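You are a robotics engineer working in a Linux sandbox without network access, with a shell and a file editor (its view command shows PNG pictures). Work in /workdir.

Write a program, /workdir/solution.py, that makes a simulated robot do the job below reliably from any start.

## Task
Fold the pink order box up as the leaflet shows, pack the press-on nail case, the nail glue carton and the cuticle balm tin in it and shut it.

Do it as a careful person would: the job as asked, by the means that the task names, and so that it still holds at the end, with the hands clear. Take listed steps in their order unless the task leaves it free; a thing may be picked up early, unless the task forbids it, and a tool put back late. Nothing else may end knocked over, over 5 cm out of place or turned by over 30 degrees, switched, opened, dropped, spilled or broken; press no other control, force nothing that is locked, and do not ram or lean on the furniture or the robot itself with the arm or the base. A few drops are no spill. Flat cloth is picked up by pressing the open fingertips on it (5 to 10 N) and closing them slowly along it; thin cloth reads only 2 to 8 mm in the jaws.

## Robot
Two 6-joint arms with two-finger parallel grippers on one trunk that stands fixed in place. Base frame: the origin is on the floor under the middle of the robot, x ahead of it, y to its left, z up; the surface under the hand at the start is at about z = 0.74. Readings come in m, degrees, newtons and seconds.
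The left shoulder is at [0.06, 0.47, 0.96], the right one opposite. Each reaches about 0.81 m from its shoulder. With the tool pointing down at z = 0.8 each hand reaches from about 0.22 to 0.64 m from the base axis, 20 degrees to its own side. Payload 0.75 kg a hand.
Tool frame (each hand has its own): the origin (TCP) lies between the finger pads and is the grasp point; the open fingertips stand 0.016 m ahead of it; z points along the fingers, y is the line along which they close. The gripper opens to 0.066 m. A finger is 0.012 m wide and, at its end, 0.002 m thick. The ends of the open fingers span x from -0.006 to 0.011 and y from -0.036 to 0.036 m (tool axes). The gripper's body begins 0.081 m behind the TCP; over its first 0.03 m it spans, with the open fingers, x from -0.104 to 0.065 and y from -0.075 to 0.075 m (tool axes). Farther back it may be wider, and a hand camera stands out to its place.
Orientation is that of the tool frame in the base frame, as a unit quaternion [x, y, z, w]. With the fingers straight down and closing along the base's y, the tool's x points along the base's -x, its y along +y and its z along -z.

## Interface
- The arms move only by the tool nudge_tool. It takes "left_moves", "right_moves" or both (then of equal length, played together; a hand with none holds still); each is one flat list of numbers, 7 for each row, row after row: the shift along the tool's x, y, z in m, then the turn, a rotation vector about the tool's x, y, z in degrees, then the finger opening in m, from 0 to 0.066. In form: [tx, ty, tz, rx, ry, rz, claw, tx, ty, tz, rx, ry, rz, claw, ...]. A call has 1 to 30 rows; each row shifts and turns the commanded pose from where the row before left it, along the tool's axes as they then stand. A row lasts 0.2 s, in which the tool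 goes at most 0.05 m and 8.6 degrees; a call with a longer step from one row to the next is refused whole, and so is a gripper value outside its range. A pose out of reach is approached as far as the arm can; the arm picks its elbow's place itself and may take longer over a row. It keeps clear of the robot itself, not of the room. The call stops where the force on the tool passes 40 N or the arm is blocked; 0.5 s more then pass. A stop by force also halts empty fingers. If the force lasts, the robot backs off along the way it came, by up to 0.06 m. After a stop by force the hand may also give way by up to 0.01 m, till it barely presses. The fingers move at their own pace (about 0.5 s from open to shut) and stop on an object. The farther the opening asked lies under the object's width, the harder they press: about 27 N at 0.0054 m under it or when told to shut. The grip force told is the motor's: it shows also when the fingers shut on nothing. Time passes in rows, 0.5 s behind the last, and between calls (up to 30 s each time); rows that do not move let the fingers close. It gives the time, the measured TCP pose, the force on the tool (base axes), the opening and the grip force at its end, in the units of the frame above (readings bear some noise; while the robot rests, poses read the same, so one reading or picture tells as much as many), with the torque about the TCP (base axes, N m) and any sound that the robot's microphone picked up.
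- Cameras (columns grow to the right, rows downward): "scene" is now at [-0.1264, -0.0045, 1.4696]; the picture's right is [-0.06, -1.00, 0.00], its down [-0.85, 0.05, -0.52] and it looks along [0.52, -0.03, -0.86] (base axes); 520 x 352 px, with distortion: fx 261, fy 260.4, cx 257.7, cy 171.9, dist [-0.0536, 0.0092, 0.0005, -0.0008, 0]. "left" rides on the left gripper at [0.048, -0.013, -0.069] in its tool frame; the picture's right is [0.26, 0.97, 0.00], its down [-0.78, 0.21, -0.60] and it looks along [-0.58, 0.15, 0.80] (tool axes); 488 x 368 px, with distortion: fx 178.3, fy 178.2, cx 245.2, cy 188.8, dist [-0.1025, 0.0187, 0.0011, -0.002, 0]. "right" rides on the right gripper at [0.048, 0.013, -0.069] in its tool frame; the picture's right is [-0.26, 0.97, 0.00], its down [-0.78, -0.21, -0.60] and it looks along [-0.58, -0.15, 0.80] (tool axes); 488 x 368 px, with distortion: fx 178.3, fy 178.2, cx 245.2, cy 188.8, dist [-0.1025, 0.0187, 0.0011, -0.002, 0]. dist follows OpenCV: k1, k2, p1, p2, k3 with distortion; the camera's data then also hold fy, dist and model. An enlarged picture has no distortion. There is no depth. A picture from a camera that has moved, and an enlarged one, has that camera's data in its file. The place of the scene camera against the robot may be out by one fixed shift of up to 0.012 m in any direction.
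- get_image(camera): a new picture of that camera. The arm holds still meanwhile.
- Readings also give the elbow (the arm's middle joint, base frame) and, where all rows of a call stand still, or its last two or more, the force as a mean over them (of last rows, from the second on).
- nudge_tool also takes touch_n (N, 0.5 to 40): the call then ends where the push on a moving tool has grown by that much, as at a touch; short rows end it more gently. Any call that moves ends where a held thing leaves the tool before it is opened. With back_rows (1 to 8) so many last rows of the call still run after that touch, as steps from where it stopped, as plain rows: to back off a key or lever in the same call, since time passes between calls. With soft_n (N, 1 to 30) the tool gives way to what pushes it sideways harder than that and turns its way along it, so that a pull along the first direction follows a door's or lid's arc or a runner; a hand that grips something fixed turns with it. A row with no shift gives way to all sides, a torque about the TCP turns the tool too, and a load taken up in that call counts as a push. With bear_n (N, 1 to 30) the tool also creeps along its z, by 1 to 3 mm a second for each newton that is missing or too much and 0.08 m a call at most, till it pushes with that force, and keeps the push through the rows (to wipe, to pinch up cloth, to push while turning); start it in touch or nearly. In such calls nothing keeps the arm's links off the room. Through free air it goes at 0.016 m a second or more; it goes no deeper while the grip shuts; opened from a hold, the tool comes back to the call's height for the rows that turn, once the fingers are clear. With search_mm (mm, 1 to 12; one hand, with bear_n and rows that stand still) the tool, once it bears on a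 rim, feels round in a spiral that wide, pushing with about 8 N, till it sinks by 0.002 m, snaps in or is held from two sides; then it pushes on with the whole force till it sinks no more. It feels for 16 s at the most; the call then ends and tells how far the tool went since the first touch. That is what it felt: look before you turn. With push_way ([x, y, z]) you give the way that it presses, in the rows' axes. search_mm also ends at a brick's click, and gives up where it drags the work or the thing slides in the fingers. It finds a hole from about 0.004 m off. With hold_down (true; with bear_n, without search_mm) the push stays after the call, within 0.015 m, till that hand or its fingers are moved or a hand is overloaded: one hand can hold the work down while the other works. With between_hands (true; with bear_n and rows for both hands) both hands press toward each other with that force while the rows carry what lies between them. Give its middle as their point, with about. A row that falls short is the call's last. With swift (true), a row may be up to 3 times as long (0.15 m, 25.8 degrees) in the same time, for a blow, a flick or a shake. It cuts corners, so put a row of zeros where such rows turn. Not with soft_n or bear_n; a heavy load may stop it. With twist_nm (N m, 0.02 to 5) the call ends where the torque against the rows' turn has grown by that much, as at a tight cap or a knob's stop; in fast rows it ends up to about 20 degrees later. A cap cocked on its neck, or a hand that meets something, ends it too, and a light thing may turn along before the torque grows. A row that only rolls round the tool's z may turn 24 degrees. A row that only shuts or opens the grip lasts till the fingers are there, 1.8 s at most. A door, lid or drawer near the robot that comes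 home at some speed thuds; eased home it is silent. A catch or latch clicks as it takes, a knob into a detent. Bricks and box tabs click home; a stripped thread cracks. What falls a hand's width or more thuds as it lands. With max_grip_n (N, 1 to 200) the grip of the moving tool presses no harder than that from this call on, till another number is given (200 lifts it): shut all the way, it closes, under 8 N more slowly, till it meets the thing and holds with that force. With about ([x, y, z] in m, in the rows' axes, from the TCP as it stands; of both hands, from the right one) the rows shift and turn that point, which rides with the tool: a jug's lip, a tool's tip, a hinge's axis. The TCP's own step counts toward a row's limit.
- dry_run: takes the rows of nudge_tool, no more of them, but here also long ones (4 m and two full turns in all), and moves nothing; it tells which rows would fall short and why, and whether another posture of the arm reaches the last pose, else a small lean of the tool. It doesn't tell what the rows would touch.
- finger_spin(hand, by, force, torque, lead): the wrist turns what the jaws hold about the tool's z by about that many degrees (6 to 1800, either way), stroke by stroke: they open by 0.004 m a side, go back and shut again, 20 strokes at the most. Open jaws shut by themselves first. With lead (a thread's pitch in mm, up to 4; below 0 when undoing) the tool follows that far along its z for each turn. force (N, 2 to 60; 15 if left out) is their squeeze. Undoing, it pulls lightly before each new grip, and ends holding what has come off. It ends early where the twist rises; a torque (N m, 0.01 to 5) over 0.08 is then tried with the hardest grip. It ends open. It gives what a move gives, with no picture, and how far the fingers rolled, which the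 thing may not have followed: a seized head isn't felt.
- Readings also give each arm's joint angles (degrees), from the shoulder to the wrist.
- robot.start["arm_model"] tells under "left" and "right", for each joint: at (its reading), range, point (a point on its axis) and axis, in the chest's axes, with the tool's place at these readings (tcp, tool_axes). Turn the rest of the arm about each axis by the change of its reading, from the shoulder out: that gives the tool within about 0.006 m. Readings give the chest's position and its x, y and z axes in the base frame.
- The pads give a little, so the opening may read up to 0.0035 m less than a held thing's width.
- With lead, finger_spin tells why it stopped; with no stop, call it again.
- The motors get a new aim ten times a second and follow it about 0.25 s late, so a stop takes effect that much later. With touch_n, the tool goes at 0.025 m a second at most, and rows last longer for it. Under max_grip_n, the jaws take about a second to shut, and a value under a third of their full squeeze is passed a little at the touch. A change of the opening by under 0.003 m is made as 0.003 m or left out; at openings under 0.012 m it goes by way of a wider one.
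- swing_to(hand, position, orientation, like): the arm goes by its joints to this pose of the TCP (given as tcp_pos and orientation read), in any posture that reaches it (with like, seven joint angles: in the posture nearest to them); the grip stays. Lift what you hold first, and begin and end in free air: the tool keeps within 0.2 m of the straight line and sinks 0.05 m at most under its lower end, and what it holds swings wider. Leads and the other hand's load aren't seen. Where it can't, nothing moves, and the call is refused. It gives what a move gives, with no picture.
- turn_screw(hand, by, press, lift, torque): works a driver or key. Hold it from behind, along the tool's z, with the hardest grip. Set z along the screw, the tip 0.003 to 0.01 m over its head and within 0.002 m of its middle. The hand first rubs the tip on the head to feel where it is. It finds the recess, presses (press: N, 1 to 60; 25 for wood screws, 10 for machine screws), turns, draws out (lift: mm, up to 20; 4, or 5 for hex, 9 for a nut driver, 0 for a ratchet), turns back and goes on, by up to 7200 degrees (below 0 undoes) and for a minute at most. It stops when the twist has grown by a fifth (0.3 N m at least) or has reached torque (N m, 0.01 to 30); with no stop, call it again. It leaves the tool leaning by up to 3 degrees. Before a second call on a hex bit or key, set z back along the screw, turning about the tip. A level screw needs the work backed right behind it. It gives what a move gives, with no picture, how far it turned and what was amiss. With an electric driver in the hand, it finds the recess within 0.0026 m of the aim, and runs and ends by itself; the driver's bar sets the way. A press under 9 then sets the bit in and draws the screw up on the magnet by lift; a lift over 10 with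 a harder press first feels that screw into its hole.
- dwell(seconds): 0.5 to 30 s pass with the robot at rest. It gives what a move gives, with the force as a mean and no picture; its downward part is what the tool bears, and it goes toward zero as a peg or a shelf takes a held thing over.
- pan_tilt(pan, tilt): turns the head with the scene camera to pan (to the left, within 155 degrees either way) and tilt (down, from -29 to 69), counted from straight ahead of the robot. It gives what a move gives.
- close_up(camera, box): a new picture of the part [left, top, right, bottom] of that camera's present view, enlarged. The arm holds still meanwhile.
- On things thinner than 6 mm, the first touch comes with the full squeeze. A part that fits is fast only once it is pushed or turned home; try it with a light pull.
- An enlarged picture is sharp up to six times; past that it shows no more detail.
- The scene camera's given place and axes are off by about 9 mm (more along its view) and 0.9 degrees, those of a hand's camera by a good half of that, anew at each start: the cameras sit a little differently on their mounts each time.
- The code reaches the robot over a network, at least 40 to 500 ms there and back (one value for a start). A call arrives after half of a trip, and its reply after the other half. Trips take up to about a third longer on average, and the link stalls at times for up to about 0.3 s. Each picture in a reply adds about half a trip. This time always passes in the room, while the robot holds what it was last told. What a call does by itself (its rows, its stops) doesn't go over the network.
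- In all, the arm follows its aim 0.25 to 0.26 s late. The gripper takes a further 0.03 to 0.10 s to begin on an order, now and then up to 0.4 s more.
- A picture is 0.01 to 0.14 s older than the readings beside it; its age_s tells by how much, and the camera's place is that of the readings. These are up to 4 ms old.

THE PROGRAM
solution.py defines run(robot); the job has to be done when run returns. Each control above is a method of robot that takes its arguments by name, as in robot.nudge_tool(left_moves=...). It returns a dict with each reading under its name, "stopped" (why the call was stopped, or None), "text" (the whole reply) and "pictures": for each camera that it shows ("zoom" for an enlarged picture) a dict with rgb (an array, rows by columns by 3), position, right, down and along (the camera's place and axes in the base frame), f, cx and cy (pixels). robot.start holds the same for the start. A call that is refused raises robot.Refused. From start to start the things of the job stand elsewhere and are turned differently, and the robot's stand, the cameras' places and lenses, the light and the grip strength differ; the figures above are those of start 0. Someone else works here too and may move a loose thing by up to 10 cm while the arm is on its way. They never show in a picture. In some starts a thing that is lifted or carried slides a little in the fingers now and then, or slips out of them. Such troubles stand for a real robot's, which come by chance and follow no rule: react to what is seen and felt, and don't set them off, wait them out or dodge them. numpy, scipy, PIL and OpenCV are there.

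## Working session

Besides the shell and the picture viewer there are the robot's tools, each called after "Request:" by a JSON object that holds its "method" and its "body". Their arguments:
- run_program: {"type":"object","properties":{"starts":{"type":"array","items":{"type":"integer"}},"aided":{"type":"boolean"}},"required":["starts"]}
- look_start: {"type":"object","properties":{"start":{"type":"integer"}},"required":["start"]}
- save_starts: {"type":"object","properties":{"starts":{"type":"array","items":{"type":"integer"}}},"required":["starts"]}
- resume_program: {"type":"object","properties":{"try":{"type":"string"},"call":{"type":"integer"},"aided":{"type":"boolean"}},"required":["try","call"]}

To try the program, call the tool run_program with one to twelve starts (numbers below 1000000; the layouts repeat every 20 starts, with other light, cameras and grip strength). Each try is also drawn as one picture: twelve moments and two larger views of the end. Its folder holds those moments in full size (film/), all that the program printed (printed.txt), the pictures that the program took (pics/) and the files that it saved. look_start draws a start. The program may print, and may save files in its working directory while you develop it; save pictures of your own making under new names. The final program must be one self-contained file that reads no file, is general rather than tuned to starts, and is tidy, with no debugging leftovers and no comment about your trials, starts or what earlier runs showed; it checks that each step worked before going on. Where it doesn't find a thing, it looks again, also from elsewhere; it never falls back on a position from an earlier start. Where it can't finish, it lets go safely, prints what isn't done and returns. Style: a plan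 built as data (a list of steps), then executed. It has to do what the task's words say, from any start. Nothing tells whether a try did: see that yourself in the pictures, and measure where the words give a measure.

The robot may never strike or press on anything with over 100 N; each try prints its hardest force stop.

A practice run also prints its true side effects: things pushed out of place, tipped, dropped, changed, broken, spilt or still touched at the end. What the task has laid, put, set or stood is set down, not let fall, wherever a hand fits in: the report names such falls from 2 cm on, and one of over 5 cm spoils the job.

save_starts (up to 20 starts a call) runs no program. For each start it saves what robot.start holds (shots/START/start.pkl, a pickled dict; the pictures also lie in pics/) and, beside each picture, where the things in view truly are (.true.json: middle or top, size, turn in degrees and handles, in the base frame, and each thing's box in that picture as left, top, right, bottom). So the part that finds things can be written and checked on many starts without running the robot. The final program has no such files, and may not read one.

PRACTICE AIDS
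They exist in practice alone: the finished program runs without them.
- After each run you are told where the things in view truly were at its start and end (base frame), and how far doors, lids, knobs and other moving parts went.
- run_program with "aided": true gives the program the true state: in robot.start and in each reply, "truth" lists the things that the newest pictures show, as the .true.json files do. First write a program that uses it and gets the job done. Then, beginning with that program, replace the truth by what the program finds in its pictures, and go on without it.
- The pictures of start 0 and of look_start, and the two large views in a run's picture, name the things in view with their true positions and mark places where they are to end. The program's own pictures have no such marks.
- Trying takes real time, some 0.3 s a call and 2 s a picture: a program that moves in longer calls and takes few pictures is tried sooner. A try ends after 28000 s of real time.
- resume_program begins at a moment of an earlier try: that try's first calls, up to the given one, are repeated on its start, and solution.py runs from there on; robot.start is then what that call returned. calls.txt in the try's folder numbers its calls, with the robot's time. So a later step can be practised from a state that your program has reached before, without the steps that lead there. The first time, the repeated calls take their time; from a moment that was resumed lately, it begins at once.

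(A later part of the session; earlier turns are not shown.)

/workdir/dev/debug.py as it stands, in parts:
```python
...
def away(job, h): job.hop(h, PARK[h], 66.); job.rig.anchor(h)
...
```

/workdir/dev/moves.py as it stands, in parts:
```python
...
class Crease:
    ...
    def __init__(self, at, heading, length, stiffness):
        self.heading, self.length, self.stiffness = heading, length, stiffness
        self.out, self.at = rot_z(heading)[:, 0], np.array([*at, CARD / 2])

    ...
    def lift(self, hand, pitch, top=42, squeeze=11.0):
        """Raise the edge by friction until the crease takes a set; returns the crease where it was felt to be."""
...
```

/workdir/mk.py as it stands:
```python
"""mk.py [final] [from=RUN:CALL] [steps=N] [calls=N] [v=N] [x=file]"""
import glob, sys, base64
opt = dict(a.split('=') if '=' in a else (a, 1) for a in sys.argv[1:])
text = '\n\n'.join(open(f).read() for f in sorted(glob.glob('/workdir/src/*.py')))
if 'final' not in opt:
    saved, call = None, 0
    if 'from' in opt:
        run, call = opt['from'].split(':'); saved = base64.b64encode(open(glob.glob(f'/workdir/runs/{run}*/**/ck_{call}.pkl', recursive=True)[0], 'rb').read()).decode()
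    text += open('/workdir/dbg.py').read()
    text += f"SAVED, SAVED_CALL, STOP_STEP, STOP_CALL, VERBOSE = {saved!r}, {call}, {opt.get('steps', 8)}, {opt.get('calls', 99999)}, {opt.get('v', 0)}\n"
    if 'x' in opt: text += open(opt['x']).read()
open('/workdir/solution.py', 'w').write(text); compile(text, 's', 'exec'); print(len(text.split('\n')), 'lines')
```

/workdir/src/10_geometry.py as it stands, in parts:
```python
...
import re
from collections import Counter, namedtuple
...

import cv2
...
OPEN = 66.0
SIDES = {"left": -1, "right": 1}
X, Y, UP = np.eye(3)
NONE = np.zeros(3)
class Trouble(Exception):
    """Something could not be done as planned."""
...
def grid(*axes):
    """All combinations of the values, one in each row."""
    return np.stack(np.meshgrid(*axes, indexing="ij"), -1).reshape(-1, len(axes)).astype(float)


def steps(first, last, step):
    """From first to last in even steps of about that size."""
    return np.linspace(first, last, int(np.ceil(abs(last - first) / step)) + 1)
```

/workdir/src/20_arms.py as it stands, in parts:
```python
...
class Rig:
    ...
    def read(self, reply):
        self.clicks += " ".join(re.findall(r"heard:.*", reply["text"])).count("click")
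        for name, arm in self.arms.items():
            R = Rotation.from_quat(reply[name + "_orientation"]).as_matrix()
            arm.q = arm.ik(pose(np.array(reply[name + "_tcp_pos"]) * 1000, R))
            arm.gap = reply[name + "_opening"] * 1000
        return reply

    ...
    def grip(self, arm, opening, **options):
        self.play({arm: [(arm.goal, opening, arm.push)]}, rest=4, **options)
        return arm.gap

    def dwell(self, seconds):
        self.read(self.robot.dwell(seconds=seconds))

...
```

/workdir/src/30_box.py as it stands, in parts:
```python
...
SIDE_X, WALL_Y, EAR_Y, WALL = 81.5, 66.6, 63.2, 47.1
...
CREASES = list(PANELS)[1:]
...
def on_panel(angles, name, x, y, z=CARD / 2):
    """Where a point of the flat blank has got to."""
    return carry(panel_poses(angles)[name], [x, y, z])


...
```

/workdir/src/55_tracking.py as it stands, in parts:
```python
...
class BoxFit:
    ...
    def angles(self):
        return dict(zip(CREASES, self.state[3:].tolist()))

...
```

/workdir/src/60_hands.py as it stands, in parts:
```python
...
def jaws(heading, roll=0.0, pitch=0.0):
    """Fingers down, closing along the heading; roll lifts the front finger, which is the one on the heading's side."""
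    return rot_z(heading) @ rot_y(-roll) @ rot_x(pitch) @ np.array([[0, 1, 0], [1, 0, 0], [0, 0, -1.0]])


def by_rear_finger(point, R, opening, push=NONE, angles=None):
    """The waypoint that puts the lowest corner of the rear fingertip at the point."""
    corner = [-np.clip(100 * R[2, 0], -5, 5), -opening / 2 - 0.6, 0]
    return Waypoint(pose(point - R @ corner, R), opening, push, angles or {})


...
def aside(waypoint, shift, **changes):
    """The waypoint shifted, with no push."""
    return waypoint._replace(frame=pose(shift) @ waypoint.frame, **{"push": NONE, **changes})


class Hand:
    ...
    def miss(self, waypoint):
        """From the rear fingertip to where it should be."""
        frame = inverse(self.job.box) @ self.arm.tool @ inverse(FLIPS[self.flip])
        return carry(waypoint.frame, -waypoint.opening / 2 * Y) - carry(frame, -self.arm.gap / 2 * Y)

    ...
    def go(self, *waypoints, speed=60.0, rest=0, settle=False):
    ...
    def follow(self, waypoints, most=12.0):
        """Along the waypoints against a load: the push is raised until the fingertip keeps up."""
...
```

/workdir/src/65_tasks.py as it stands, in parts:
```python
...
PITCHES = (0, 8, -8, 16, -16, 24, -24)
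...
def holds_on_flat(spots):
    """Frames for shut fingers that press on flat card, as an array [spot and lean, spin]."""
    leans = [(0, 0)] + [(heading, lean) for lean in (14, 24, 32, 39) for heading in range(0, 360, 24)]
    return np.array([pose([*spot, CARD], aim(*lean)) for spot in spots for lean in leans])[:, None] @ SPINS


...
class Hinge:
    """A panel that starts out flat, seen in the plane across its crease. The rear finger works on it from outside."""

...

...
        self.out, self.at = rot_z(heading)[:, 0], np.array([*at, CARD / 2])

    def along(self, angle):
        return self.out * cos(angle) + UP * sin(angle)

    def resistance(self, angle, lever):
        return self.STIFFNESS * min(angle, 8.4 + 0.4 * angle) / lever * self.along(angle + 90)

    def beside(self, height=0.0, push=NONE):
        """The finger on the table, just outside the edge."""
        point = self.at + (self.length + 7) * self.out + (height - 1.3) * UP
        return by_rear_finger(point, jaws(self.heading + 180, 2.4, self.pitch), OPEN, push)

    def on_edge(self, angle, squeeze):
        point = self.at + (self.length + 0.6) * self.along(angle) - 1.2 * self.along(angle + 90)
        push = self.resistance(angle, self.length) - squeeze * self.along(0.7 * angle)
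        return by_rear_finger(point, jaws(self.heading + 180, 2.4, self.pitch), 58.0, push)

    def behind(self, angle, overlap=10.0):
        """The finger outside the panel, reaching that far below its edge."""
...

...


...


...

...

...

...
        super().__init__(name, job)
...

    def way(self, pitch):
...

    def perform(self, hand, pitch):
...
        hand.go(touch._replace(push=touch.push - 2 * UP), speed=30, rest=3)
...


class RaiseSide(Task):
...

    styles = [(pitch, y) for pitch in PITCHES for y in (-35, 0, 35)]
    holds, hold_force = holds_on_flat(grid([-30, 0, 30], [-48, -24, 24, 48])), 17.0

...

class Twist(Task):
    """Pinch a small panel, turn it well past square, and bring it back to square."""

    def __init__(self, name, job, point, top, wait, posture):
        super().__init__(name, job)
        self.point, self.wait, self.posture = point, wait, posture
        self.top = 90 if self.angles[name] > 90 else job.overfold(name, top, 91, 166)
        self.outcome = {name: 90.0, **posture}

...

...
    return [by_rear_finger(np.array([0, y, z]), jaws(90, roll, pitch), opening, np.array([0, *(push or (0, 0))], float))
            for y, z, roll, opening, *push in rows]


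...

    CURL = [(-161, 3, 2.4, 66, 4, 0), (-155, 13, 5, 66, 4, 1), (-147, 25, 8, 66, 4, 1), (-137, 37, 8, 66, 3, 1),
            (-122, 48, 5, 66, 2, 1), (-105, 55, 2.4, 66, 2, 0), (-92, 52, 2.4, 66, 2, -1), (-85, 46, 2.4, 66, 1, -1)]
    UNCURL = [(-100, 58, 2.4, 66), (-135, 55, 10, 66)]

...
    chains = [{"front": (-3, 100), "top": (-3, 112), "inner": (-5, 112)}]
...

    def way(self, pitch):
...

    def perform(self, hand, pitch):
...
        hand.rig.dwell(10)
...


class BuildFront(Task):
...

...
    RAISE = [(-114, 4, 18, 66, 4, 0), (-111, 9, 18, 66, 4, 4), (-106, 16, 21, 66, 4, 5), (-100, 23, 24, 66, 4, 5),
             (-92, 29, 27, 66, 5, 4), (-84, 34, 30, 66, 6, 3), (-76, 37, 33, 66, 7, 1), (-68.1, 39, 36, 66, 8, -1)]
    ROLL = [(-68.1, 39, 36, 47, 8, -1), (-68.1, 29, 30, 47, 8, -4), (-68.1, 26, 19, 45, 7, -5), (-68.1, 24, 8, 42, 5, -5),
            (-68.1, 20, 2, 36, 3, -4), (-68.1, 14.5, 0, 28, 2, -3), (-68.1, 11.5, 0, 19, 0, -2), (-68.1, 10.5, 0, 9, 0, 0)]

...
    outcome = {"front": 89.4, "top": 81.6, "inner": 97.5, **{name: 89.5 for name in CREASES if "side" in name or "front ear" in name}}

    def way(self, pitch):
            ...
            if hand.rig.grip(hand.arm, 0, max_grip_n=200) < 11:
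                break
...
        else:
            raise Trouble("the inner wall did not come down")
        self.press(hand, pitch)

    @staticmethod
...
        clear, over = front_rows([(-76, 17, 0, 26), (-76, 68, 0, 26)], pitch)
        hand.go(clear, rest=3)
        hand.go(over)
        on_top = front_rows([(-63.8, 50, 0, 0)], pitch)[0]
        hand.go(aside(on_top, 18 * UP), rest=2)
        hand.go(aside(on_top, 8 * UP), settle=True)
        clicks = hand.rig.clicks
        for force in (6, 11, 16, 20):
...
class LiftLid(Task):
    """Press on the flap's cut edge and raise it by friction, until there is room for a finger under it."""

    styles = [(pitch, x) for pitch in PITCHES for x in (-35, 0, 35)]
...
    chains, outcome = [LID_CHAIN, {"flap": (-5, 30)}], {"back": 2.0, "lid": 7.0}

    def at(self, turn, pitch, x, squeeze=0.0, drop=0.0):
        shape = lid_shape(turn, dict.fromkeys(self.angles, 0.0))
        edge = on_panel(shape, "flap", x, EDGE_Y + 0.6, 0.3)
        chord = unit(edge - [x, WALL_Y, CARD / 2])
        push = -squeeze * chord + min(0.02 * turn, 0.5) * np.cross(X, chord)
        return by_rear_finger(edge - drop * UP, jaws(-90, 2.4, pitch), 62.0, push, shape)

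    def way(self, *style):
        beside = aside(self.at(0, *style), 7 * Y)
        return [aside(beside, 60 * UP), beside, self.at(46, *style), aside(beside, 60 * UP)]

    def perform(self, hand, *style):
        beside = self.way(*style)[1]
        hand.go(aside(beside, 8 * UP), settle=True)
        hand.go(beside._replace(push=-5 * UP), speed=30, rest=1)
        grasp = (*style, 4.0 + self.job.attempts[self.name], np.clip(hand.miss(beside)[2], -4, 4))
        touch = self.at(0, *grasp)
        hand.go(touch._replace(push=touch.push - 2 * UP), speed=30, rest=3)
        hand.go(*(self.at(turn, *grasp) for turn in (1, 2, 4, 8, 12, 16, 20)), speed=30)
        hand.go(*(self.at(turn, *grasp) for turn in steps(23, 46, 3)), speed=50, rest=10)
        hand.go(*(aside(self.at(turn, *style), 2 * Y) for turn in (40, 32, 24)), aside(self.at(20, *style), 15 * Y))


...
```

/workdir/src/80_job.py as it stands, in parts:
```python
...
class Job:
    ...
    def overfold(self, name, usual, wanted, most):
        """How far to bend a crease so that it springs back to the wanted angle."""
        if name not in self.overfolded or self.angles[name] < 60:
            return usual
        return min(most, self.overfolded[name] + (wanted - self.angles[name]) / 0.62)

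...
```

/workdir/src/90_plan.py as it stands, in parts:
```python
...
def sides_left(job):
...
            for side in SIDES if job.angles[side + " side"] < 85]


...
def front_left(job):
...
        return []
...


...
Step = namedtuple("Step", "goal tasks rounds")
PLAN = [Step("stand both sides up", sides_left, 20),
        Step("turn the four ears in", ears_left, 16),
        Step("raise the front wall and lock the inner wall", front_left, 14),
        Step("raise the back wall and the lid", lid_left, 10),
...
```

```bash
cd /workdir && python3 - <<'EOF'
s=open('src/65_tasks.py').read()
a=s.index('    def lift(self, hand, squeeze, top=42):'); b=s.index('class Twist(Task):')
s=s[:a].rstrip()+'''


def side_hinge(side, pitch, y=0.0):
    return Hinge(side + " side", (SIDES[side] * SIDE_X, y), 90 - 90 * SIDES[side], WALL, pitch)


def front_hinge(pitch):
    return Hinge("top", (0, -114), -90, 49.8, pitch)


class LiftEdge(Task):
    """Press on a flat panel's cut edge and raise it by friction, until its crease leaves room for a finger under it.

    The hold lies in line with the push, or the box would turn away."""

    hold_force, TOP = 17.0, 43

    def __init__(self, name, job, hinge, outcome):
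        super().__init__(name, job)
        self.hinge, self.outcome, self.chains = hinge, outcome, [dict.fromkeys(outcome, (-3, 40))]
        self.holds = holds_on_flat(np.outer([15, -10, -35, -55], hinge(0).out[:2]))

    def way(self, pitch):
        hinge = self.hinge(pitch)
        return [aside(hinge.beside(), 65 * UP), hinge.beside(), hinge.on_edge(self.TOP, 0), aside(hinge.beside(), 65 * UP)]

    def perform(self, hand, pitch):
        hinge, squeeze = self.hinge(pitch), 6.0 + self.job.attempts[self.name]
        hand.go(hinge.beside(8), settle=True)
        hand.go(hinge.beside(0, -6 * UP), speed=30, rest=1)
        hinge.at = hinge.at - np.clip(hand.miss(hinge.beside())[2], -4, 4) * UP
        touch = hinge.on_edge(0, squeeze)
        hand.go(touch._replace(push=touch.push - 2 * UP), speed=30, rest=3)
        hand.go(*(hinge.on_edge(angle, squeeze) for angle in (1, 2, 4, *steps(6, self.TOP, 3))), rest=10)
        hand.go(hinge.on_edge(34, 3), hinge.on_edge(24, 3), aside(hinge.on_edge(19, 0), 3 * hinge.out, opening=OPEN))


class RaiseSide(Task):
    """Push a side well past upright, so that it springs back to upright."""

    styles = [(pitch, y) for pitch in PITCHES for y in (-35, 0, 35)]
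    holds, hold_force = holds_on_flat(grid([-30, 0, 30], [-48, -24, 24, 48])), 17.0

    def __init__(self, job, side):
        super().__init__(side + " side", job)
        self.side, ears = side, (side + " front ear", side + " back ear")
        self.chains = [{self.name: (0, 110), ears[0]: (-50, 10)}, {ears[1]: (-50, 10)}]
        self.outcome = {self.name: 89.0, **dict.fromkeys(ears, -16.0)}
        self.top = job.overfold(self.name, 150, 90, 160)

    def way(self, *style):
        hinge, first = side_hinge(self.side, *style), self.angles[self.name]
        start = hinge.beside(2.5) if first < 30 else aside(hinge.behind(first - 16), NONE)
        sweep = [hinge.behind(angle) for angle in np.linspace(max(first, 40), self.top, 4)]
        return [aside(start, 65 * UP), start, *sweep, aside(hinge.behind(72), 55 * UP, angles=self.outcome)]

    def perform(self, hand, *style):
        hinge = side_hinge(self.side, *style)
        hand.go(self.way(*style)[1], settle=True)
        hand.follow([hinge.behind(angle) for angle in steps(self.angles[self.name], self.top, 10)])
        self.job.overfolded[self.name] = self.top
        hand.rig.dwell(30)
        hand.go(*(aside(hinge.behind(angle), NONE, opening=36.0) for angle in steps(self.top - 10, 72, 10)))


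'''+s[b:]
s=s.replace('''    def __init__(self, name, at, heading, length, stiffness, pitch):
        self.name, self.heading, self.length, self.stiffness, self.pitch = name, heading, length, stiffness, pitch
''','''    STIFFNESS = 4.0  # N mm a degree

    def __init__(self, name, at, heading, length, pitch):
        self.name, self.heading, self.length, self.pitch = name, heading, length, pitch
''').replace('self.stiffness','self.STIFFNESS')
a=s.index('class BuildFront(Task):'); b=s.index('    def press(self, hand, pitch):')
s=s[:a]+'''def front_rows(rows, pitch):
    """Waypoints from rows of the rear fingertip's y and z, the roll, the opening and the push along y and z."""
    return [by_rear_finger(np.array([0, y, z]), jaws(90, roll, pitch), opening, np.array([0, *(push or (0, 0))], float))
            for y, z, roll, opening, *push in rows]


class CurlFront(Task):
    """Crease the wall top beforehand, so that a finger gets under the front wall."""

    CURL = [(-161, 3, 2.4, 66, 4, 0), (-155, 13, 5, 66, 4, 1), (-147, 25, 8, 66, 4, 1), (-137, 37, 8, 66, 3, 1),
            (-122, 48, 5, 66, 2, 1), (-105, 55, 2.4, 66, 2, 0), (-92, 52, 2.4, 66, 2, -1), (-85, 46, 2.4, 66, 1, -1)]
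    UNCURL = [(-100, 58, 2.4, 66), (-135, 55, 10, 66)]

    holds, hold_force = holds_on_flat(grid([-20, 0, 20], [20, 38])), 17.0
    chains = [{"front": (-3, 100), "top": (-3, 112), "inner": (-5, 112)}]
    outcome = {"front": 8.0, "top": 55.0, "inner": 12.0}

    def way(self, pitch):
        edge = front_hinge(pitch).beside(3)
        return [aside(edge, 70 * UP), edge, *front_rows(self.CURL[3::2] + [(-135, 75, 10, 66)], pitch)]

    def perform(self, hand, pitch):
        hand.go(self.way(pitch)[1], settle=True)
        hand.go(*front_rows(self.CURL, pitch), rest=1)
        hand.rig.dwell(10)
        hand.go(*front_rows(self.UNCURL, pitch))


class BuildFront(Task):
    """Raise the front wall, roll the inner wall over the ears and press its tabs home."""

    UNDER = [(-140, 70, 10, 66), (-130, 20, 18, 66), (-122, 4, 18, 66)]
    RAISE = [(-114, 4, 18, 66, 4, 0), (-111, 9, 18, 66, 4, 4), (-106, 16, 21, 66, 4, 5), (-100, 23, 24, 66, 4, 5),
             (-92, 29, 27, 66, 5, 4), (-84, 34, 30, 66, 6, 3), (-76, 37, 33, 66, 7, 1), (-68.1, 39, 36, 66, 8, -1)]
    ROLL = [(-68.1, 39, 36, 47, 8, -1), (-68.1, 29, 30, 47, 8, -4), (-68.1, 26, 19, 45, 7, -5), (-68.1, 24, 8, 42, 5, -5),
            (-68.1, 20, 2, 36, 3, -4), (-68.1, 14.5, 0, 28, 2, -3), (-68.1, 11.5, 0, 19, 0, -2), (-68.1, 10.5, 0, 9, 0, 0)]

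    holds, hold_force, chains = CurlFront.holds, 17.0, CurlFront.chains
    outcome = {"front": 89.4, "top": 81.6, "inner": 97.5, **{name: 89.5 for name in CREASES if "side" in name or "front ear" in name}}

    def way(self, pitch):
        work = front_rows(self.UNDER[::2] + self.RAISE[3::4] + self.ROLL[1::3], pitch)
        return [*work, aside(work[-1], 75 * UP, angles=self.outcome)]

    def perform(self, hand, pitch):
        hand.go(*front_rows(self.UNDER, pitch), settle=True)
        hand.go(*front_rows(self.RAISE, pitch), speed=40, rest=2)
        hand.go(*front_rows(self.ROLL[:1], pitch), rest=2)
        hand.go(*front_rows(self.ROLL[1:], pitch), speed=30)
        for height in (11, 9, 8, 8, 8):
            if hand.rig.grip(hand.arm, 0, max_grip_n=200) < 11:
                break
            hand.go(*front_rows([(-70, height, 0, min(hand.arm.gap + 7, 32), 2, -3)], pitch), rest=4)
            hand.go(*(w._replace(opening=0.0) for w in front_rows([(-68.1, height, 0, 9)], pitch)))
        else:
            raise Trouble("the inner wall did not come down")
        self.press(hand, pitch)

'''+s[b:]
s=s.replace('self.rows(','front_rows(').replace('    def press(self, hand, pitch):','    @staticmethod\n    def press(hand, pitch):')
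s=s.replace('''    styles = [(pitch, x) for pitch in PITCHES for x in (-35, 0, 35)]
    holds, hold_force = holds_on_flat(grid([-40, 0, 40], [-20, 10, 40])), 14.0''','''    styles = [(pitch, x) for pitch in PITCHES for x in (-35, 0, 35)]
    holds, hold_force = holds_on_flat(grid([-15, 15], [-20, 10, 40])), 17.0''')
s=s.replace('job.failures','job.attempts')
open('src/65_tasks.py','w').write(s)
for f in ('70_planning','80_job'):
    s=open(f'src/{f}.py').read().replace('failures','attempts'); open(f'src/{f}.py','w').write(s)
s=open('src/90_plan.py').read()
s=s.replace('''    return [RaiseSide(job, side) for side in SIDES if job.angles[side + " side"] < 85]''','''    return [RaiseSide(job, side) if job.angles[side + " side"] > 8 else
            LiftEdge(side + " side's edge", job, partial(side_hinge, side), {side + " side": 15.0})
            for side in SIDES if job.angles[side + " side"] < 85]''')
s=s.replace('''    done = job.angles["front"] > 80 and job.angles["top"] + job.angles["inner"] > 160
    return [] if done else [BuildFront("front wall", job)]''','''    if job.angles["front"] > 80 and job.angles["top"] + job.angles["inner"] > 160:
        return []
    if job.angles["top"] > 35:
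        return [BuildFront("front wall", job)]
    if on_panel(job.angles, "inner", 0, -163.8, 0)[2] > 7:
        return [CurlFront("wall top", job)]
    return [LiftEdge("inner wall's edge", job, front_hinge, {"top": 6.0, "inner": 6.0})]''')
s=s.replace('sides_left, 14','sides_left, 20').replace('front_left, 8','front_left, 14')
open('src/90_plan.py','w').write(s)
s=open('src/10_geometry.py').read().replace("from collections import Counter, namedtuple\n","from collections import Counter, namedtuple\nfrom functools import partial\n"); open('src/10_geometry.py','w').write(s)
EOF
python3 mk.py steps=0
```

```text
2173 lines
```

Request:
{"method": "run_program", "body": {"starts": [0,1,2,3,4,6,7,8,9,19]}}

```text
start 0: the program ran to its end; ended at 155 s after 56 calls; force stops 0; side effects: none; picture: runs/072_start0/film.png
truly, at the start (base frame, m): pink order box middle [0.342, -0.198, 0.741], turned -127.0 degrees; press-on nail case middle [0.564, -0.064, 0.756], turned -140.0 degrees; pink order box inside top [0.343, -0.199, 0.743], turned -127.0 degrees; nail glue carton middle [0.513, -0.003, 0.756], turned -140.0 degrees; cuticle balm tin middle [0.464, 0.055, 0.756], turned -140.0 degrees; pink order box left front ear middle [0.332, -0.059, 0.741], turned to -0.0 degrees (shut 90.0, open 0.0); order board middle [0.513, -0.003, 0.744], turned -140.0 degrees; pink order box left side middle [0.406, -0.115, 0.741], turned to -0.0 degrees (shut 90.0, open 0.0); pink order box inner wall middle [0.228, -0.111, 0.741], turned to 0.0 degrees (shut 90.0, open 0.0); pink order box wall top middle [0.249, -0.127, 0.741], turned to -0.0 degrees (shut 90.0, open 0.0); pink order box front wall middle [0.27, -0.144, 0.741], turned to -0.0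 degrees (shut 90.0, open 0.0); pink order box right lid wing middle [0.426, -0.381, 0.741], turned to 0.0 degrees (shut 90.0, open 0.0); pink order box right back ear middle [0.35, -0.336, 0.741], turned to 0.0 degrees (shut 90.0, open 0.0); pink order box lid middle [0.481, -0.304, 0.741], turned to -0.0 degrees (shut 90.0, open 0.0); pink order box back wall middle [0.414, -0.253, 0.741], turned to -0.0 degrees (shut 90.0, open 0.0); pink order box lid flap middle [0.545, -0.353, 0.741], turned to 0.0 degrees (shut 90.0, open 0.0)
truly, at the end (base frame, m): pink order box middle [0.342, -0.198, 0.741], turned -127.0 degrees; press-on nail case middle [0.564, -0.064, 0.756], turned -140.0 degrees; pink order box inside top [0.343, -0.199, 0.743], turned -127.0 degrees; nail glue carton middle [0.513, -0.003, 0.756], turned -140.0 degrees; cuticle balm tin middle [0.464, 0.055, 0.756], turned -140.0 degrees; pink order box right back ear middle [0.35, -0.336, 0.741], turned to 0.0 degrees (shut 90.0, open 0.0); pink order box right side middle [0.278, -0.282, 0.741], turned to -0.0 degrees (shut 90.0, open 0.0); pink order box right lid wing middle [0.426, -0.381, 0.741], turned to 0.0 degrees (shut 90.0, open 0.0); pink order box back wall middle [0.414, -0.253, 0.741], turned to -0.0 degrees (shut 90.0, open 0.0); pink order box right front ear middle [0.205, -0.226, 0.741], turned to -0.0 degrees (shut 90.0, open 0.0); pink order box lid middle [0.481, -0.304, 0.741], turned to -0.0 degrees (shut 90.0, open 0.0); pink order box lid flap middle [0.545, -0.353, 0.741], turned to 0.0 degrees (shut 90.0, open 0.0); pink order box front wall middle [0.27, -0.144, 0.741], turned to -0.0 degrees (shut 90.0, open 0.0); pink order box wall top middle [0.249, -0.127, 0.741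], turned to -0.0 degrees (shut 90.0, open 0.0); order box leaflet middle [0.645, -0.468, 0.873], turned -150.0 degrees; pink order box inner wall middle [0.228, -0.111, 0.741], turned to 0.0 degrees (shut 90.0, open 0.0)
truly, parts that move: pink order box left front ear turns from 90 (shut) to 0 (open) degrees: -0 at the start, -0 to -0 on the way, -0 at the end; pink order box left side turns from 90 (shut) to 0 (open) degrees: -0 at the start, -0 to -0 on the way, -0 at the end; pink order box inner wall turns from 90 (shut) to 0 (open) degrees: 0 at the start, 0 to 0 on the way, 0 at the end; pink order box wall top turns from 90 (shut) to 0 (open) degrees: -0 at the start, -0 to -0 on the way, -0 at the end; pink order box front wall turns from 90 (shut) to 0 (open) degrees: -0 at the start, -0 to -0 on the way, -0 at the end; pink order box right lid wing turns from 90 (shut) to 0 (open) degrees: 0 at the start, 0 to 0 on the way, 0 at the end; pink order box right back ear turns from 90 (shut) to 0 (open) degrees: 0 at the start, 0 to 0 on the way, 0 at the end; pink order box lid turns from 90 (shut) to 0 (open) degrees: -0 at the start, -0 to -0 on the way, -0 at the end
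  cal [ 335.1 -199.4 -127.6] worst 0.24 149 [137, 155, 123, 171, 155, 133, 142, 142, 162, 126, 140, 125]
END 56 pics 17 t 151.5

start 1: the program ran to its end; ended at 141 s after 56 calls; force stops 0; side effects: none; picture: runs/072_start1/film.png
truly, at the start (base frame, m): pink order box middle [0.309, -0.133, 0.741], turned -152.0 degrees; press-on nail case middle [0.516, 0.0, 0.756], turned -134.0 degrees; pink order box inside top [0.31, -0.135, 0.743], turned -152.0 degrees; nail glue carton middle [0.459, 0.056, 0.756], turned -134.0 degrees; cuticle balm tin middle [0.405, 0.108, 0.756], turned -134.0 degrees; pink order box left front ear middle [0.357, -0.002, 0.741], turned to -0.0 degrees (shut 90.0, open 0.0); order board middle [0.459, 0.056, 0.744], turned -134.0 degrees; pink order box inner wall middle [0.241, -0.007, 0.741], turned to 0.0 degrees (shut 90.0, open 0.0); pink order box wall top middle [0.253, -0.03, 0.741], turned to -0.0 degrees (shut 90.0, open 0.0); pink order box front wall middle [0.266, -0.054, 0.741], turned to -0.0 degrees (shut 90.0, open 0.0); pink order box back wall middle [0.351, -0.213, 0.741], turned to -0.0 degrees (shut 90.0, open 0.0); pink order box lid middle [0.392, -0.288, 0.741], turned to -0.0 degrees (shut 90.0, open 0.0); pink order box left side middle [0.401, -0.084, 0.741], turned to -0.0 degrees (shut 90.0, open 0.0); pink order box left lid wing middle [0.476, -0.246, 0.741], turned to 0.0 degrees (shut 90.0, open 0.0); pink order box left back ear middle [0.444, -0.163, 0.741], turned to 0.0 degrees (shut 90.0, open 0.0); pink order box right lid wing middle [0.31, -0.335, 0.741], turned to 0.0 degrees (shut 90.0, open 0.0)
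truly, at the end (base frame, m): pink order box middle [0.309, -0.133, 0.741], turned -152.0 degrees; press-on nail case middle [0.516, 0.0, 0.756], turned -134.0 degrees; pink order box inside top [0.31, -0.135, 0.743], turned -152.0 degrees; nail glue carton middle [0.459, 0.056, 0.756], turned -134.0 degrees; cuticle balm tin middle [0.405, 0.108, 0.756], turned -134.0 degrees; pink order box right lid wing middle [0.31, -0.335, 0.741], turned to 0.0 degrees (shut 90.0, open 0.0); pink order box right back ear middle [0.259, -0.262, 0.741], turned to 0.0 degrees (shut 90.0, open 0.0); pink order box lid flap middle [0.43, -0.359, 0.741], turned to 0.0 degrees (shut 90.0, open 0.0); pink order box lid middle [0.392, -0.288, 0.741], turned to -0.0 degrees (shut 90.0, open 0.0); pink order box back wall middle [0.351, -0.213, 0.741], turned to -0.0 degrees (shut 90.0, open 0.0); pink order box right side middle [0.216, -0.183, 0.741], turned to -0.0 degrees (shut 90.0, open 0.0); pink order box left lid wing middle [0.476, -0.246, 0.741], turned to 0.0 degrees (shut 90.0, open 0.0); order box leaflet middle [0.618, -0.419, 0.873], turned -124.0 degrees; pink order box left back ear middle [0.444, -0.163, 0.741], turned to 0.0 degrees (shut 90.0, open 0.0); pink order box left side middle [0.401, -0.084, 0.741], turned to -0.0 degrees (shut 90.0, open 0.0); pink order box front wall middle [0.266, -0.054, 0.741], turned to -0.0 degrees (shut 90.0, open 0.0)
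truly, parts that move: pink order box left front ear turns from 90 (shut) to 0 (open) degrees: -0 at the start, -0 to -0 on the way, -0 at the end; pink order box inner wall turns from 90 (shut) to 0 (open) degrees: 0 at the start, 0 to 0 on the way, 0 at the end; pink order box wall top turns from 90 (shut) to 0 (open) degrees: -0 at the start, -0 to -0 on the way, -0 at the end; pink order box front wall turns from 90 (shut) to 0 (open) degrees: -0 at the start, -0 to -0 on the way, -0 at the end; pink order box back wall turns from 90 (shut) to 0 (open) degrees: -0 at the start, -0 to -0 on the way, -0 at the end; pink order box lid turns from 90 (shut) to 0 (open) degrees: -0 at the start, -0 to -0 on the way, -0 at the end; pink order box left side turns from 90 (shut) to 0 (open) degrees: -0 at the start, -0 to -0 on the way, -0 at the end; pink order box left lid wing turns from 90 (shut) to 0 (open) degrees: 0 at the start, 0 to 0 on the way, 0 at the end
  cal [ 304.6 -130.8 -151.5] worst 0.21 137 [91, 126, 128, 114, 146, 129, 131, 141, 147, 140, 134, 137]
END 56 pics 17 t 137.5

start 2: the program ran to its end; ended at 143 s after 56 calls; force stops 0; side effects: none; picture: runs/072_start2/film.png
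truly, at the start (base frame, m): pink order box middle [0.328, -0.141, 0.741], turned -164.0 degrees; press-on nail case middle [0.521, 0.009, 0.756], turned -131.0 degrees; pink order box inside top [0.329, -0.142, 0.743], turned -164.0 degrees; nail glue carton middle [0.461, 0.062, 0.756], turned -131.0 degrees; cuticle balm tin middle [0.405, 0.111, 0.756], turned -131.0 degrees; pink order box back wall middle [0.353, -0.228, 0.741], turned to -0.0 degrees (shut 90.0, open 0.0); pink order box left back ear middle [0.454, -0.199, 0.741], turned to 0.0 degrees (shut 90.0, open 0.0); pink order box left side middle [0.429, -0.112, 0.741], turned to -0.0 degrees (shut 90.0, open 0.0); pink order box lid middle [0.376, -0.31, 0.741], turned to -0.0 degrees (shut 90.0, open 0.0); pink order box left lid wing middle [0.467, -0.287, 0.741], turned to 0.0 degrees (shut 90.0, open 0.0); pink order box right back ear middle [0.251, -0.256, 0.741], turned to 0.0 degrees (shut 90.0, open 0.0); pink order box right side middle [0.227, -0.169, 0.741], turned to -0.0 degrees (shut 90.0, open 0.0); pink order box front wall middle [0.304, -0.054, 0.741], turned to -0.0 degrees (shut 90.0, open 0.0); pink order box inner wall middle [0.289, -0.003, 0.741], turned to 0.0 degrees (shut 90.0, open 0.0); pink order box left front ear middle [0.404, -0.023, 0.741], turned to -0.0 degrees (shut 90.0, open 0.0); pink order box right lid wing middle [0.285, -0.338, 0.741], turned to 0.0 degrees (shut 90.0, open 0.0)
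truly, at the end (base frame, m): pink order box middle [0.328, -0.141, 0.741], turned -164.0 degrees; press-on nail case middle [0.521, 0.009, 0.756], turned -131.0 degrees; pink order box inside top [0.329, -0.142, 0.743], turned -164.0 degrees; nail glue carton middle [0.461, 0.062, 0.756], turned -131.0 degrees; cuticle balm tin middle [0.405, 0.111, 0.756], turned -131.0 degrees; pink order box right lid wing middle [0.285, -0.338, 0.741], turned to 0.0 degrees (shut 90.0, open 0.0); pink order box lid flap middle [0.397, -0.387, 0.741], turned to 0.0 degrees (shut 90.0, open 0.0); pink order box lid middle [0.376, -0.31, 0.741], turned to -0.0 degrees (shut 90.0, open 0.0); pink order box right back ear middle [0.251, -0.256, 0.741], turned to 0.0 degrees (shut 90.0, open 0.0); pink order box back wall middle [0.353, -0.228, 0.741], turned to -0.0 degrees (shut 90.0, open 0.0); pink order box left lid wing middle [0.467, -0.287, 0.741], turned to 0.0 degrees (shut 90.0, open 0.0); pink order box right side middle [0.227, -0.169, 0.741], turned to -0.0 degrees (shut 90.0, open 0.0); order box leaflet middle [0.607, -0.4, 0.873], turned -134.0 degrees; pink order box left back ear middle [0.454, -0.199, 0.741], turned to 0.0 degrees (shut 90.0, open 0.0); pink order box left side middle [0.429, -0.112, 0.741], turned to -0.0 degrees (shut 90.0, open 0.0); pink order box right front ear middle [0.202, -0.08, 0.741], turned to -0.0 degrees (shut 90.0, open 0.0)
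truly, parts that move: pink order box back wall turns from 90 (shut) to 0 (open) degrees: -0 at the start, -0 to -0 on the way, -0 at the end; pink order box left back ear turns from 90 (shut) to 0 (open) degrees: 0 at the start, 0 to 0 on the way, 0 at the end; pink order box left side turns from 90 (shut) to 0 (open) degrees: -0 at the start, -0 to -0 on the way, -0 at the end; pink order box lid turns from 90 (shut) to 0 (open) degrees: -0 at the start, -0 to -0 on the way, -0 at the end; pink order box left lid wing turns from 90 (shut) to 0 (open) degrees: 0 at the start, 0 to 0 on the way, 0 at the end; pink order box right back ear turns from 90 (shut) to 0 (open) degrees: 0 at the start, 0 to 0 on the way, 0 at the end; pink order box right side turns from 90 (shut) to 0 (open) degrees: -0 at the start, -0 to -0 on the way, -0 at the end; pink order box front wall turns from 90 (shut) to 0 (open) degrees: -0 at the start, -0 to -0 on the way, -0 at the end
  cal [ 328.7 -139.2 -164.7] worst 0.19 144 [109, 123, 159, 124, 165, 140, 165, 143, 156, 159, 154, 128]
END 56 pics 17 t 139.3

start 3: the program ran to its end; ended at 141 s after 54 calls; force stops 0; side effects: none; picture: runs/072_start3/film.png
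truly, at the start (base frame, m): pink order box middle [0.327, -0.123, 0.741], turned -140.0 degrees; press-on nail case middle [0.534, -0.033, 0.756], turned -142.0 degrees; pink order box inside top [0.328, -0.124, 0.743], turned -140.0 degrees; nail glue carton middle [0.486, 0.031, 0.756], turned -142.0 degrees; cuticle balm tin middle [0.44, 0.09, 0.756], turned -142.0 degrees; pink order box back wall middle [0.385, -0.191, 0.741], turned to -0.0 degrees (shut 90.0, open 0.0); pink order box right side middle [0.247, -0.191, 0.741], turned to -0.0 degrees (shut 90.0, open 0.0); pink order box front wall middle [0.268, -0.054, 0.741], turned to -0.0 degrees (shut 90.0, open 0.0); pink order box right back ear middle [0.305, -0.259, 0.741], turned to 0.0 degrees (shut 90.0, open 0.0); pink order box left side middle [0.407, -0.054, 0.741], turned to -0.0 degrees (shut 90.0, open 0.0); pink order box wall top middle [0.251, -0.033, 0.741], turned to -0.0 degrees (shut 90.0, open 0.0); pink order box right front ear middle [0.187, -0.12, 0.741], turned to -0.0 degrees (shut 90.0, open 0.0); pink order box left back ear middle [0.465, -0.123, 0.741], turned to 0.0 degrees (shut 90.0, open 0.0); pink order box inner wall middle [0.234, -0.013, 0.741], turned to 0.0 degrees (shut 90.0, open 0.0); pink order box left front ear middle [0.347, 0.016, 0.741], turned to -0.0 degrees (shut 90.0, open 0.0); pink order box lid middle [0.44, -0.256, 0.741], turned to -0.0 degrees (shut 90.0, open 0.0)
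truly, at the end (base frame, m): pink order box middle [0.327, -0.123, 0.741], turned -140.0 degrees; press-on nail case middle [0.534, -0.033, 0.756], turned -142.0 degrees; pink order box inside top [0.328, -0.124, 0.743], turned -140.0 degrees; nail glue carton middle [0.486, 0.031, 0.756], turned -142.0 degrees; cuticle balm tin middle [0.44, 0.09, 0.756], turned -142.0 degrees; pink order box right lid wing middle [0.37, -0.32, 0.741], turned to 0.0 degrees (shut 90.0, open 0.0); pink order box right back ear middle [0.305, -0.259, 0.741], turned to 0.0 degrees (shut 90.0, open 0.0); pink order box lid middle [0.44, -0.256, 0.741], turned to -0.0 degrees (shut 90.0, open 0.0); pink order box right side middle [0.247, -0.191, 0.741], turned to -0.0 degrees (shut 90.0, open 0.0); pink order box lid flap middle [0.492, -0.317, 0.741], turned to 0.0 degrees (shut 90.0, open 0.0); pink order box back wall middle [0.385, -0.191, 0.741], turned to -0.0 degrees (shut 90.0, open 0.0); order box leaflet middle [0.61, -0.424, 0.873], turned -137.0 degrees; pink order box left lid wing middle [0.514, -0.197, 0.741], turned to 0.0 degrees (shut 90.0, open 0.0); pink order box left back ear middle [0.465, -0.123, 0.741], turned to 0.0 degrees (shut 90.0, open 0.0); pink order box front wall middle [0.268, -0.054, 0.741], turned to -0.0 degrees (shut 90.0, open 0.0)
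truly, parts that move: pink order box back wall turns from 90 (shut) to 0 (open) degrees: -0 at the start, -0 to -0 on the way, -0 at the end; pink order box right side turns from 90 (shut) to 0 (open) degrees: -0 at the start, -0 to -0 on the way, -0 at the end; pink order box front wall turns from 90 (shut) to 0 (open) degrees: -0 at the start, -0 to -0 on the way, -0 at the end; pink order box right back ear turns from 90 (shut) to 0 (open) degrees: 0 at the start, 0 to 0 on the way, 0 at the end; pink order box left side turns from 90 (shut) to 0 (open) degrees: -0 at the start, -0 to -0 on the way, -0 at the end; pink order box wall top turns from 90 (shut) to 0 (open) degrees: -0 at the start, -0 to -0 on the way, -0 at the end; pink order box right front ear turns from 90 (shut) to 0 (open) degrees: -0 at the start, -0 to -0 on the way, -0 at the end; pink order box left back ear turns from 90 (shut) to 0 (open) degrees: 0 at the start, 0 to 0 on the way, 0 at the end
  cal [ 327.1 -120.5 -139.5] worst 0.23 145 [113, 173, 117, 153, 174, 151, 131, 126, 148, 131, 149, 117]
END 54 pics 17 t 137.9

start 4: the program ran to its end; ended at 136 s after 55 calls; force stops 0; side effects: none; picture: runs/072_start4/film.png
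truly, at the start (base frame, m): pink order box middle [0.331, -0.143, 0.741], turned -154.0 degrees; press-on nail case middle [0.525, -0.012, 0.756], turned -140.0 degrees; pink order box inside top [0.332, -0.145, 0.743], turned -154.0 degrees; nail glue carton middle [0.474, 0.049, 0.756], turned -140.0 degrees; cuticle balm tin middle [0.427, 0.107, 0.756], turned -140.0 degrees; pink order box front wall middle [0.292, -0.062, 0.741], turned to -0.0 degrees (shut 90.0, open 0.0); pink order box right side middle [0.236, -0.189, 0.741], turned to -0.0 degrees (shut 90.0, open 0.0); pink order box back wall middle [0.37, -0.225, 0.741], turned to -0.0 degrees (shut 90.0, open 0.0); pink order box wall top middle [0.28, -0.038, 0.741], turned to -0.0 degrees (shut 90.0, open 0.0); pink order box left side middle [0.426, -0.098, 0.741], turned to -0.0 degrees (shut 90.0, open 0.0); pink order box right front ear middle [0.196, -0.106, 0.741], turned to -0.0 degrees (shut 90.0, open 0.0); pink order box right back ear middle [0.275, -0.27, 0.741], turned to 0.0 degrees (shut 90.0, open 0.0); pink order box inner wall middle [0.269, -0.014, 0.741], turned to 0.0 degrees (shut 90.0, open 0.0); pink order box left front ear middle [0.386, -0.015, 0.741], turned to -0.0 degrees (shut 90.0, open 0.0); pink order box left back ear middle [0.464, -0.179, 0.741], turned to 0.0 degrees (shut 90.0, open 0.0); pink order box lid middle [0.407, -0.301, 0.741], turned to -0.0 degrees (shut 90.0, open 0.0)
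truly, at the end (base frame, m): pink order box middle [0.331, -0.143, 0.741], turned -154.0 degrees; press-on nail case middle [0.525, -0.012, 0.756], turned -140.0 degrees; pink order box inside top [0.332, -0.145, 0.743], turned -154.0 degrees; nail glue carton middle [0.474, 0.049, 0.756], turned -140.0 degrees; cuticle balm tin middle [0.427, 0.107, 0.756], turned -140.0 degrees; pink order box right lid wing middle [0.323, -0.345, 0.741], turned to 0.0 degrees (shut 90.0, open 0.0); pink order box right back ear middle [0.275, -0.27, 0.741], turned to 0.0 degrees (shut 90.0, open 0.0); pink order box lid middle [0.407, -0.301, 0.741], turned to -0.0 degrees (shut 90.0, open 0.0); pink order box lid flap middle [0.442, -0.374, 0.741], turned to 0.0 degrees (shut 90.0, open 0.0); pink order box back wall middle [0.37, -0.225, 0.741], turned to -0.0 degrees (shut 90.0, open 0.0); pink order box right side middle [0.236, -0.189, 0.741], turned to -0.0 degrees (shut 90.0, open 0.0); pink order box left lid wing middle [0.493, -0.263, 0.741], turned to 0.0 degrees (shut 90.0, open 0.0); order box leaflet middle [0.633, -0.423, 0.873], turned -144.0 degrees; pink order box left back ear middle [0.464, -0.179, 0.741], turned to 0.0 degrees (shut 90.0, open 0.0); pink order box right front ear middle [0.196, -0.106, 0.741], turned to -0.0 degrees (shut 90.0, open 0.0); pink order box left side middle [0.426, -0.098, 0.741], turned to -0.0 degrees (shut 90.0, open 0.0)
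truly, parts that move: pink order box front wall turns from 90 (shut) to 0 (open) degrees: -0 at the start, -0 to -0 on the way, -0 at the end; pink order box right side turns from 90 (shut) to 0 (open) degrees: -0 at the start, -0 to -0 on the way, -0 at the end; pink order box back wall turns from 90 (shut) to 0 (open) degrees: -0 at the start, -0 to -0 on the way, -0 at the end; pink order box wall top turns from 90 (shut) to 0 (open) degrees: -0 at the start, -0 to -0 on the way, -0 at the end; pink order box left side turns from 90 (shut) to 0 (open) degrees: -0 at the start, -0 to -0 on the way, -0 at the end; pink order box right front ear turns from 90 (shut) to 0 (open) degrees: -0 at the start, -0 to -0 on the way, -0 at the end; pink order box right back ear turns from 90 (shut) to 0 (open) degrees: 0 at the start, 0 to 0 on the way, 0 at the end; pink order box inner wall turns from 90 (shut) to 0 (open) degrees: 0 at the start, 0 to 0 on the way, 0 at the end
  cal [ 334.3 -138.6 -153.7] worst 0.18 146 [160, 161, 155, 145, 169, 153, 147, 134, 141, 148, 158, 152]
END 55 pics 17 t 133.1

start 6: the program ran to its end; ended at 142 s after 55 calls; force stops 0; side effects: none; picture: runs/072_start6/film.png
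truly, at the start (base frame, m): pink order box middle [0.316, -0.151, 0.741], turned -138.0 degrees; press-on nail case middle [0.505, 0.005, 0.756], turned -137.0 degrees; pink order box inside top [0.318, -0.152, 0.743], turned -138.0 degrees; nail glue carton middle [0.451, 0.064, 0.756], turned -137.0 degrees; cuticle balm tin middle [0.4, 0.119, 0.756], turned -137.0 degrees; pink order box right side middle [0.238, -0.221, 0.741], turned to -0.0 degrees (shut 90.0, open 0.0); pink order box back wall middle [0.377, -0.218, 0.741], turned to -0.0 degrees (shut 90.0, open 0.0); pink order box front wall middle [0.256, -0.084, 0.741], turned to -0.0 degrees (shut 90.0, open 0.0); pink order box right back ear middle [0.298, -0.288, 0.741], turned to 0.0 degrees (shut 90.0, open 0.0); pink order box left side middle [0.395, -0.081, 0.741], turned to -0.0 degrees (shut 90.0, open 0.0); pink order box wall top middle [0.238, -0.064, 0.741], turned to -0.0 degrees (shut 90.0, open 0.0); pink order box right front ear middle [0.177, -0.152, 0.741], turned to -0.0 degrees (shut 90.0, open 0.0); pink order box left back ear middle [0.454, -0.148, 0.741], turned to 0.0 degrees (shut 90.0, open 0.0); pink order box left front ear middle [0.333, -0.012, 0.741], turned to -0.0 degrees (shut 90.0, open 0.0); pink order box inner wall middle [0.221, -0.044, 0.741], turned to 0.0 degrees (shut 90.0, open 0.0); pink order box lid middle [0.433, -0.282, 0.741], turned to -0.0 degrees (shut 90.0, open 0.0)
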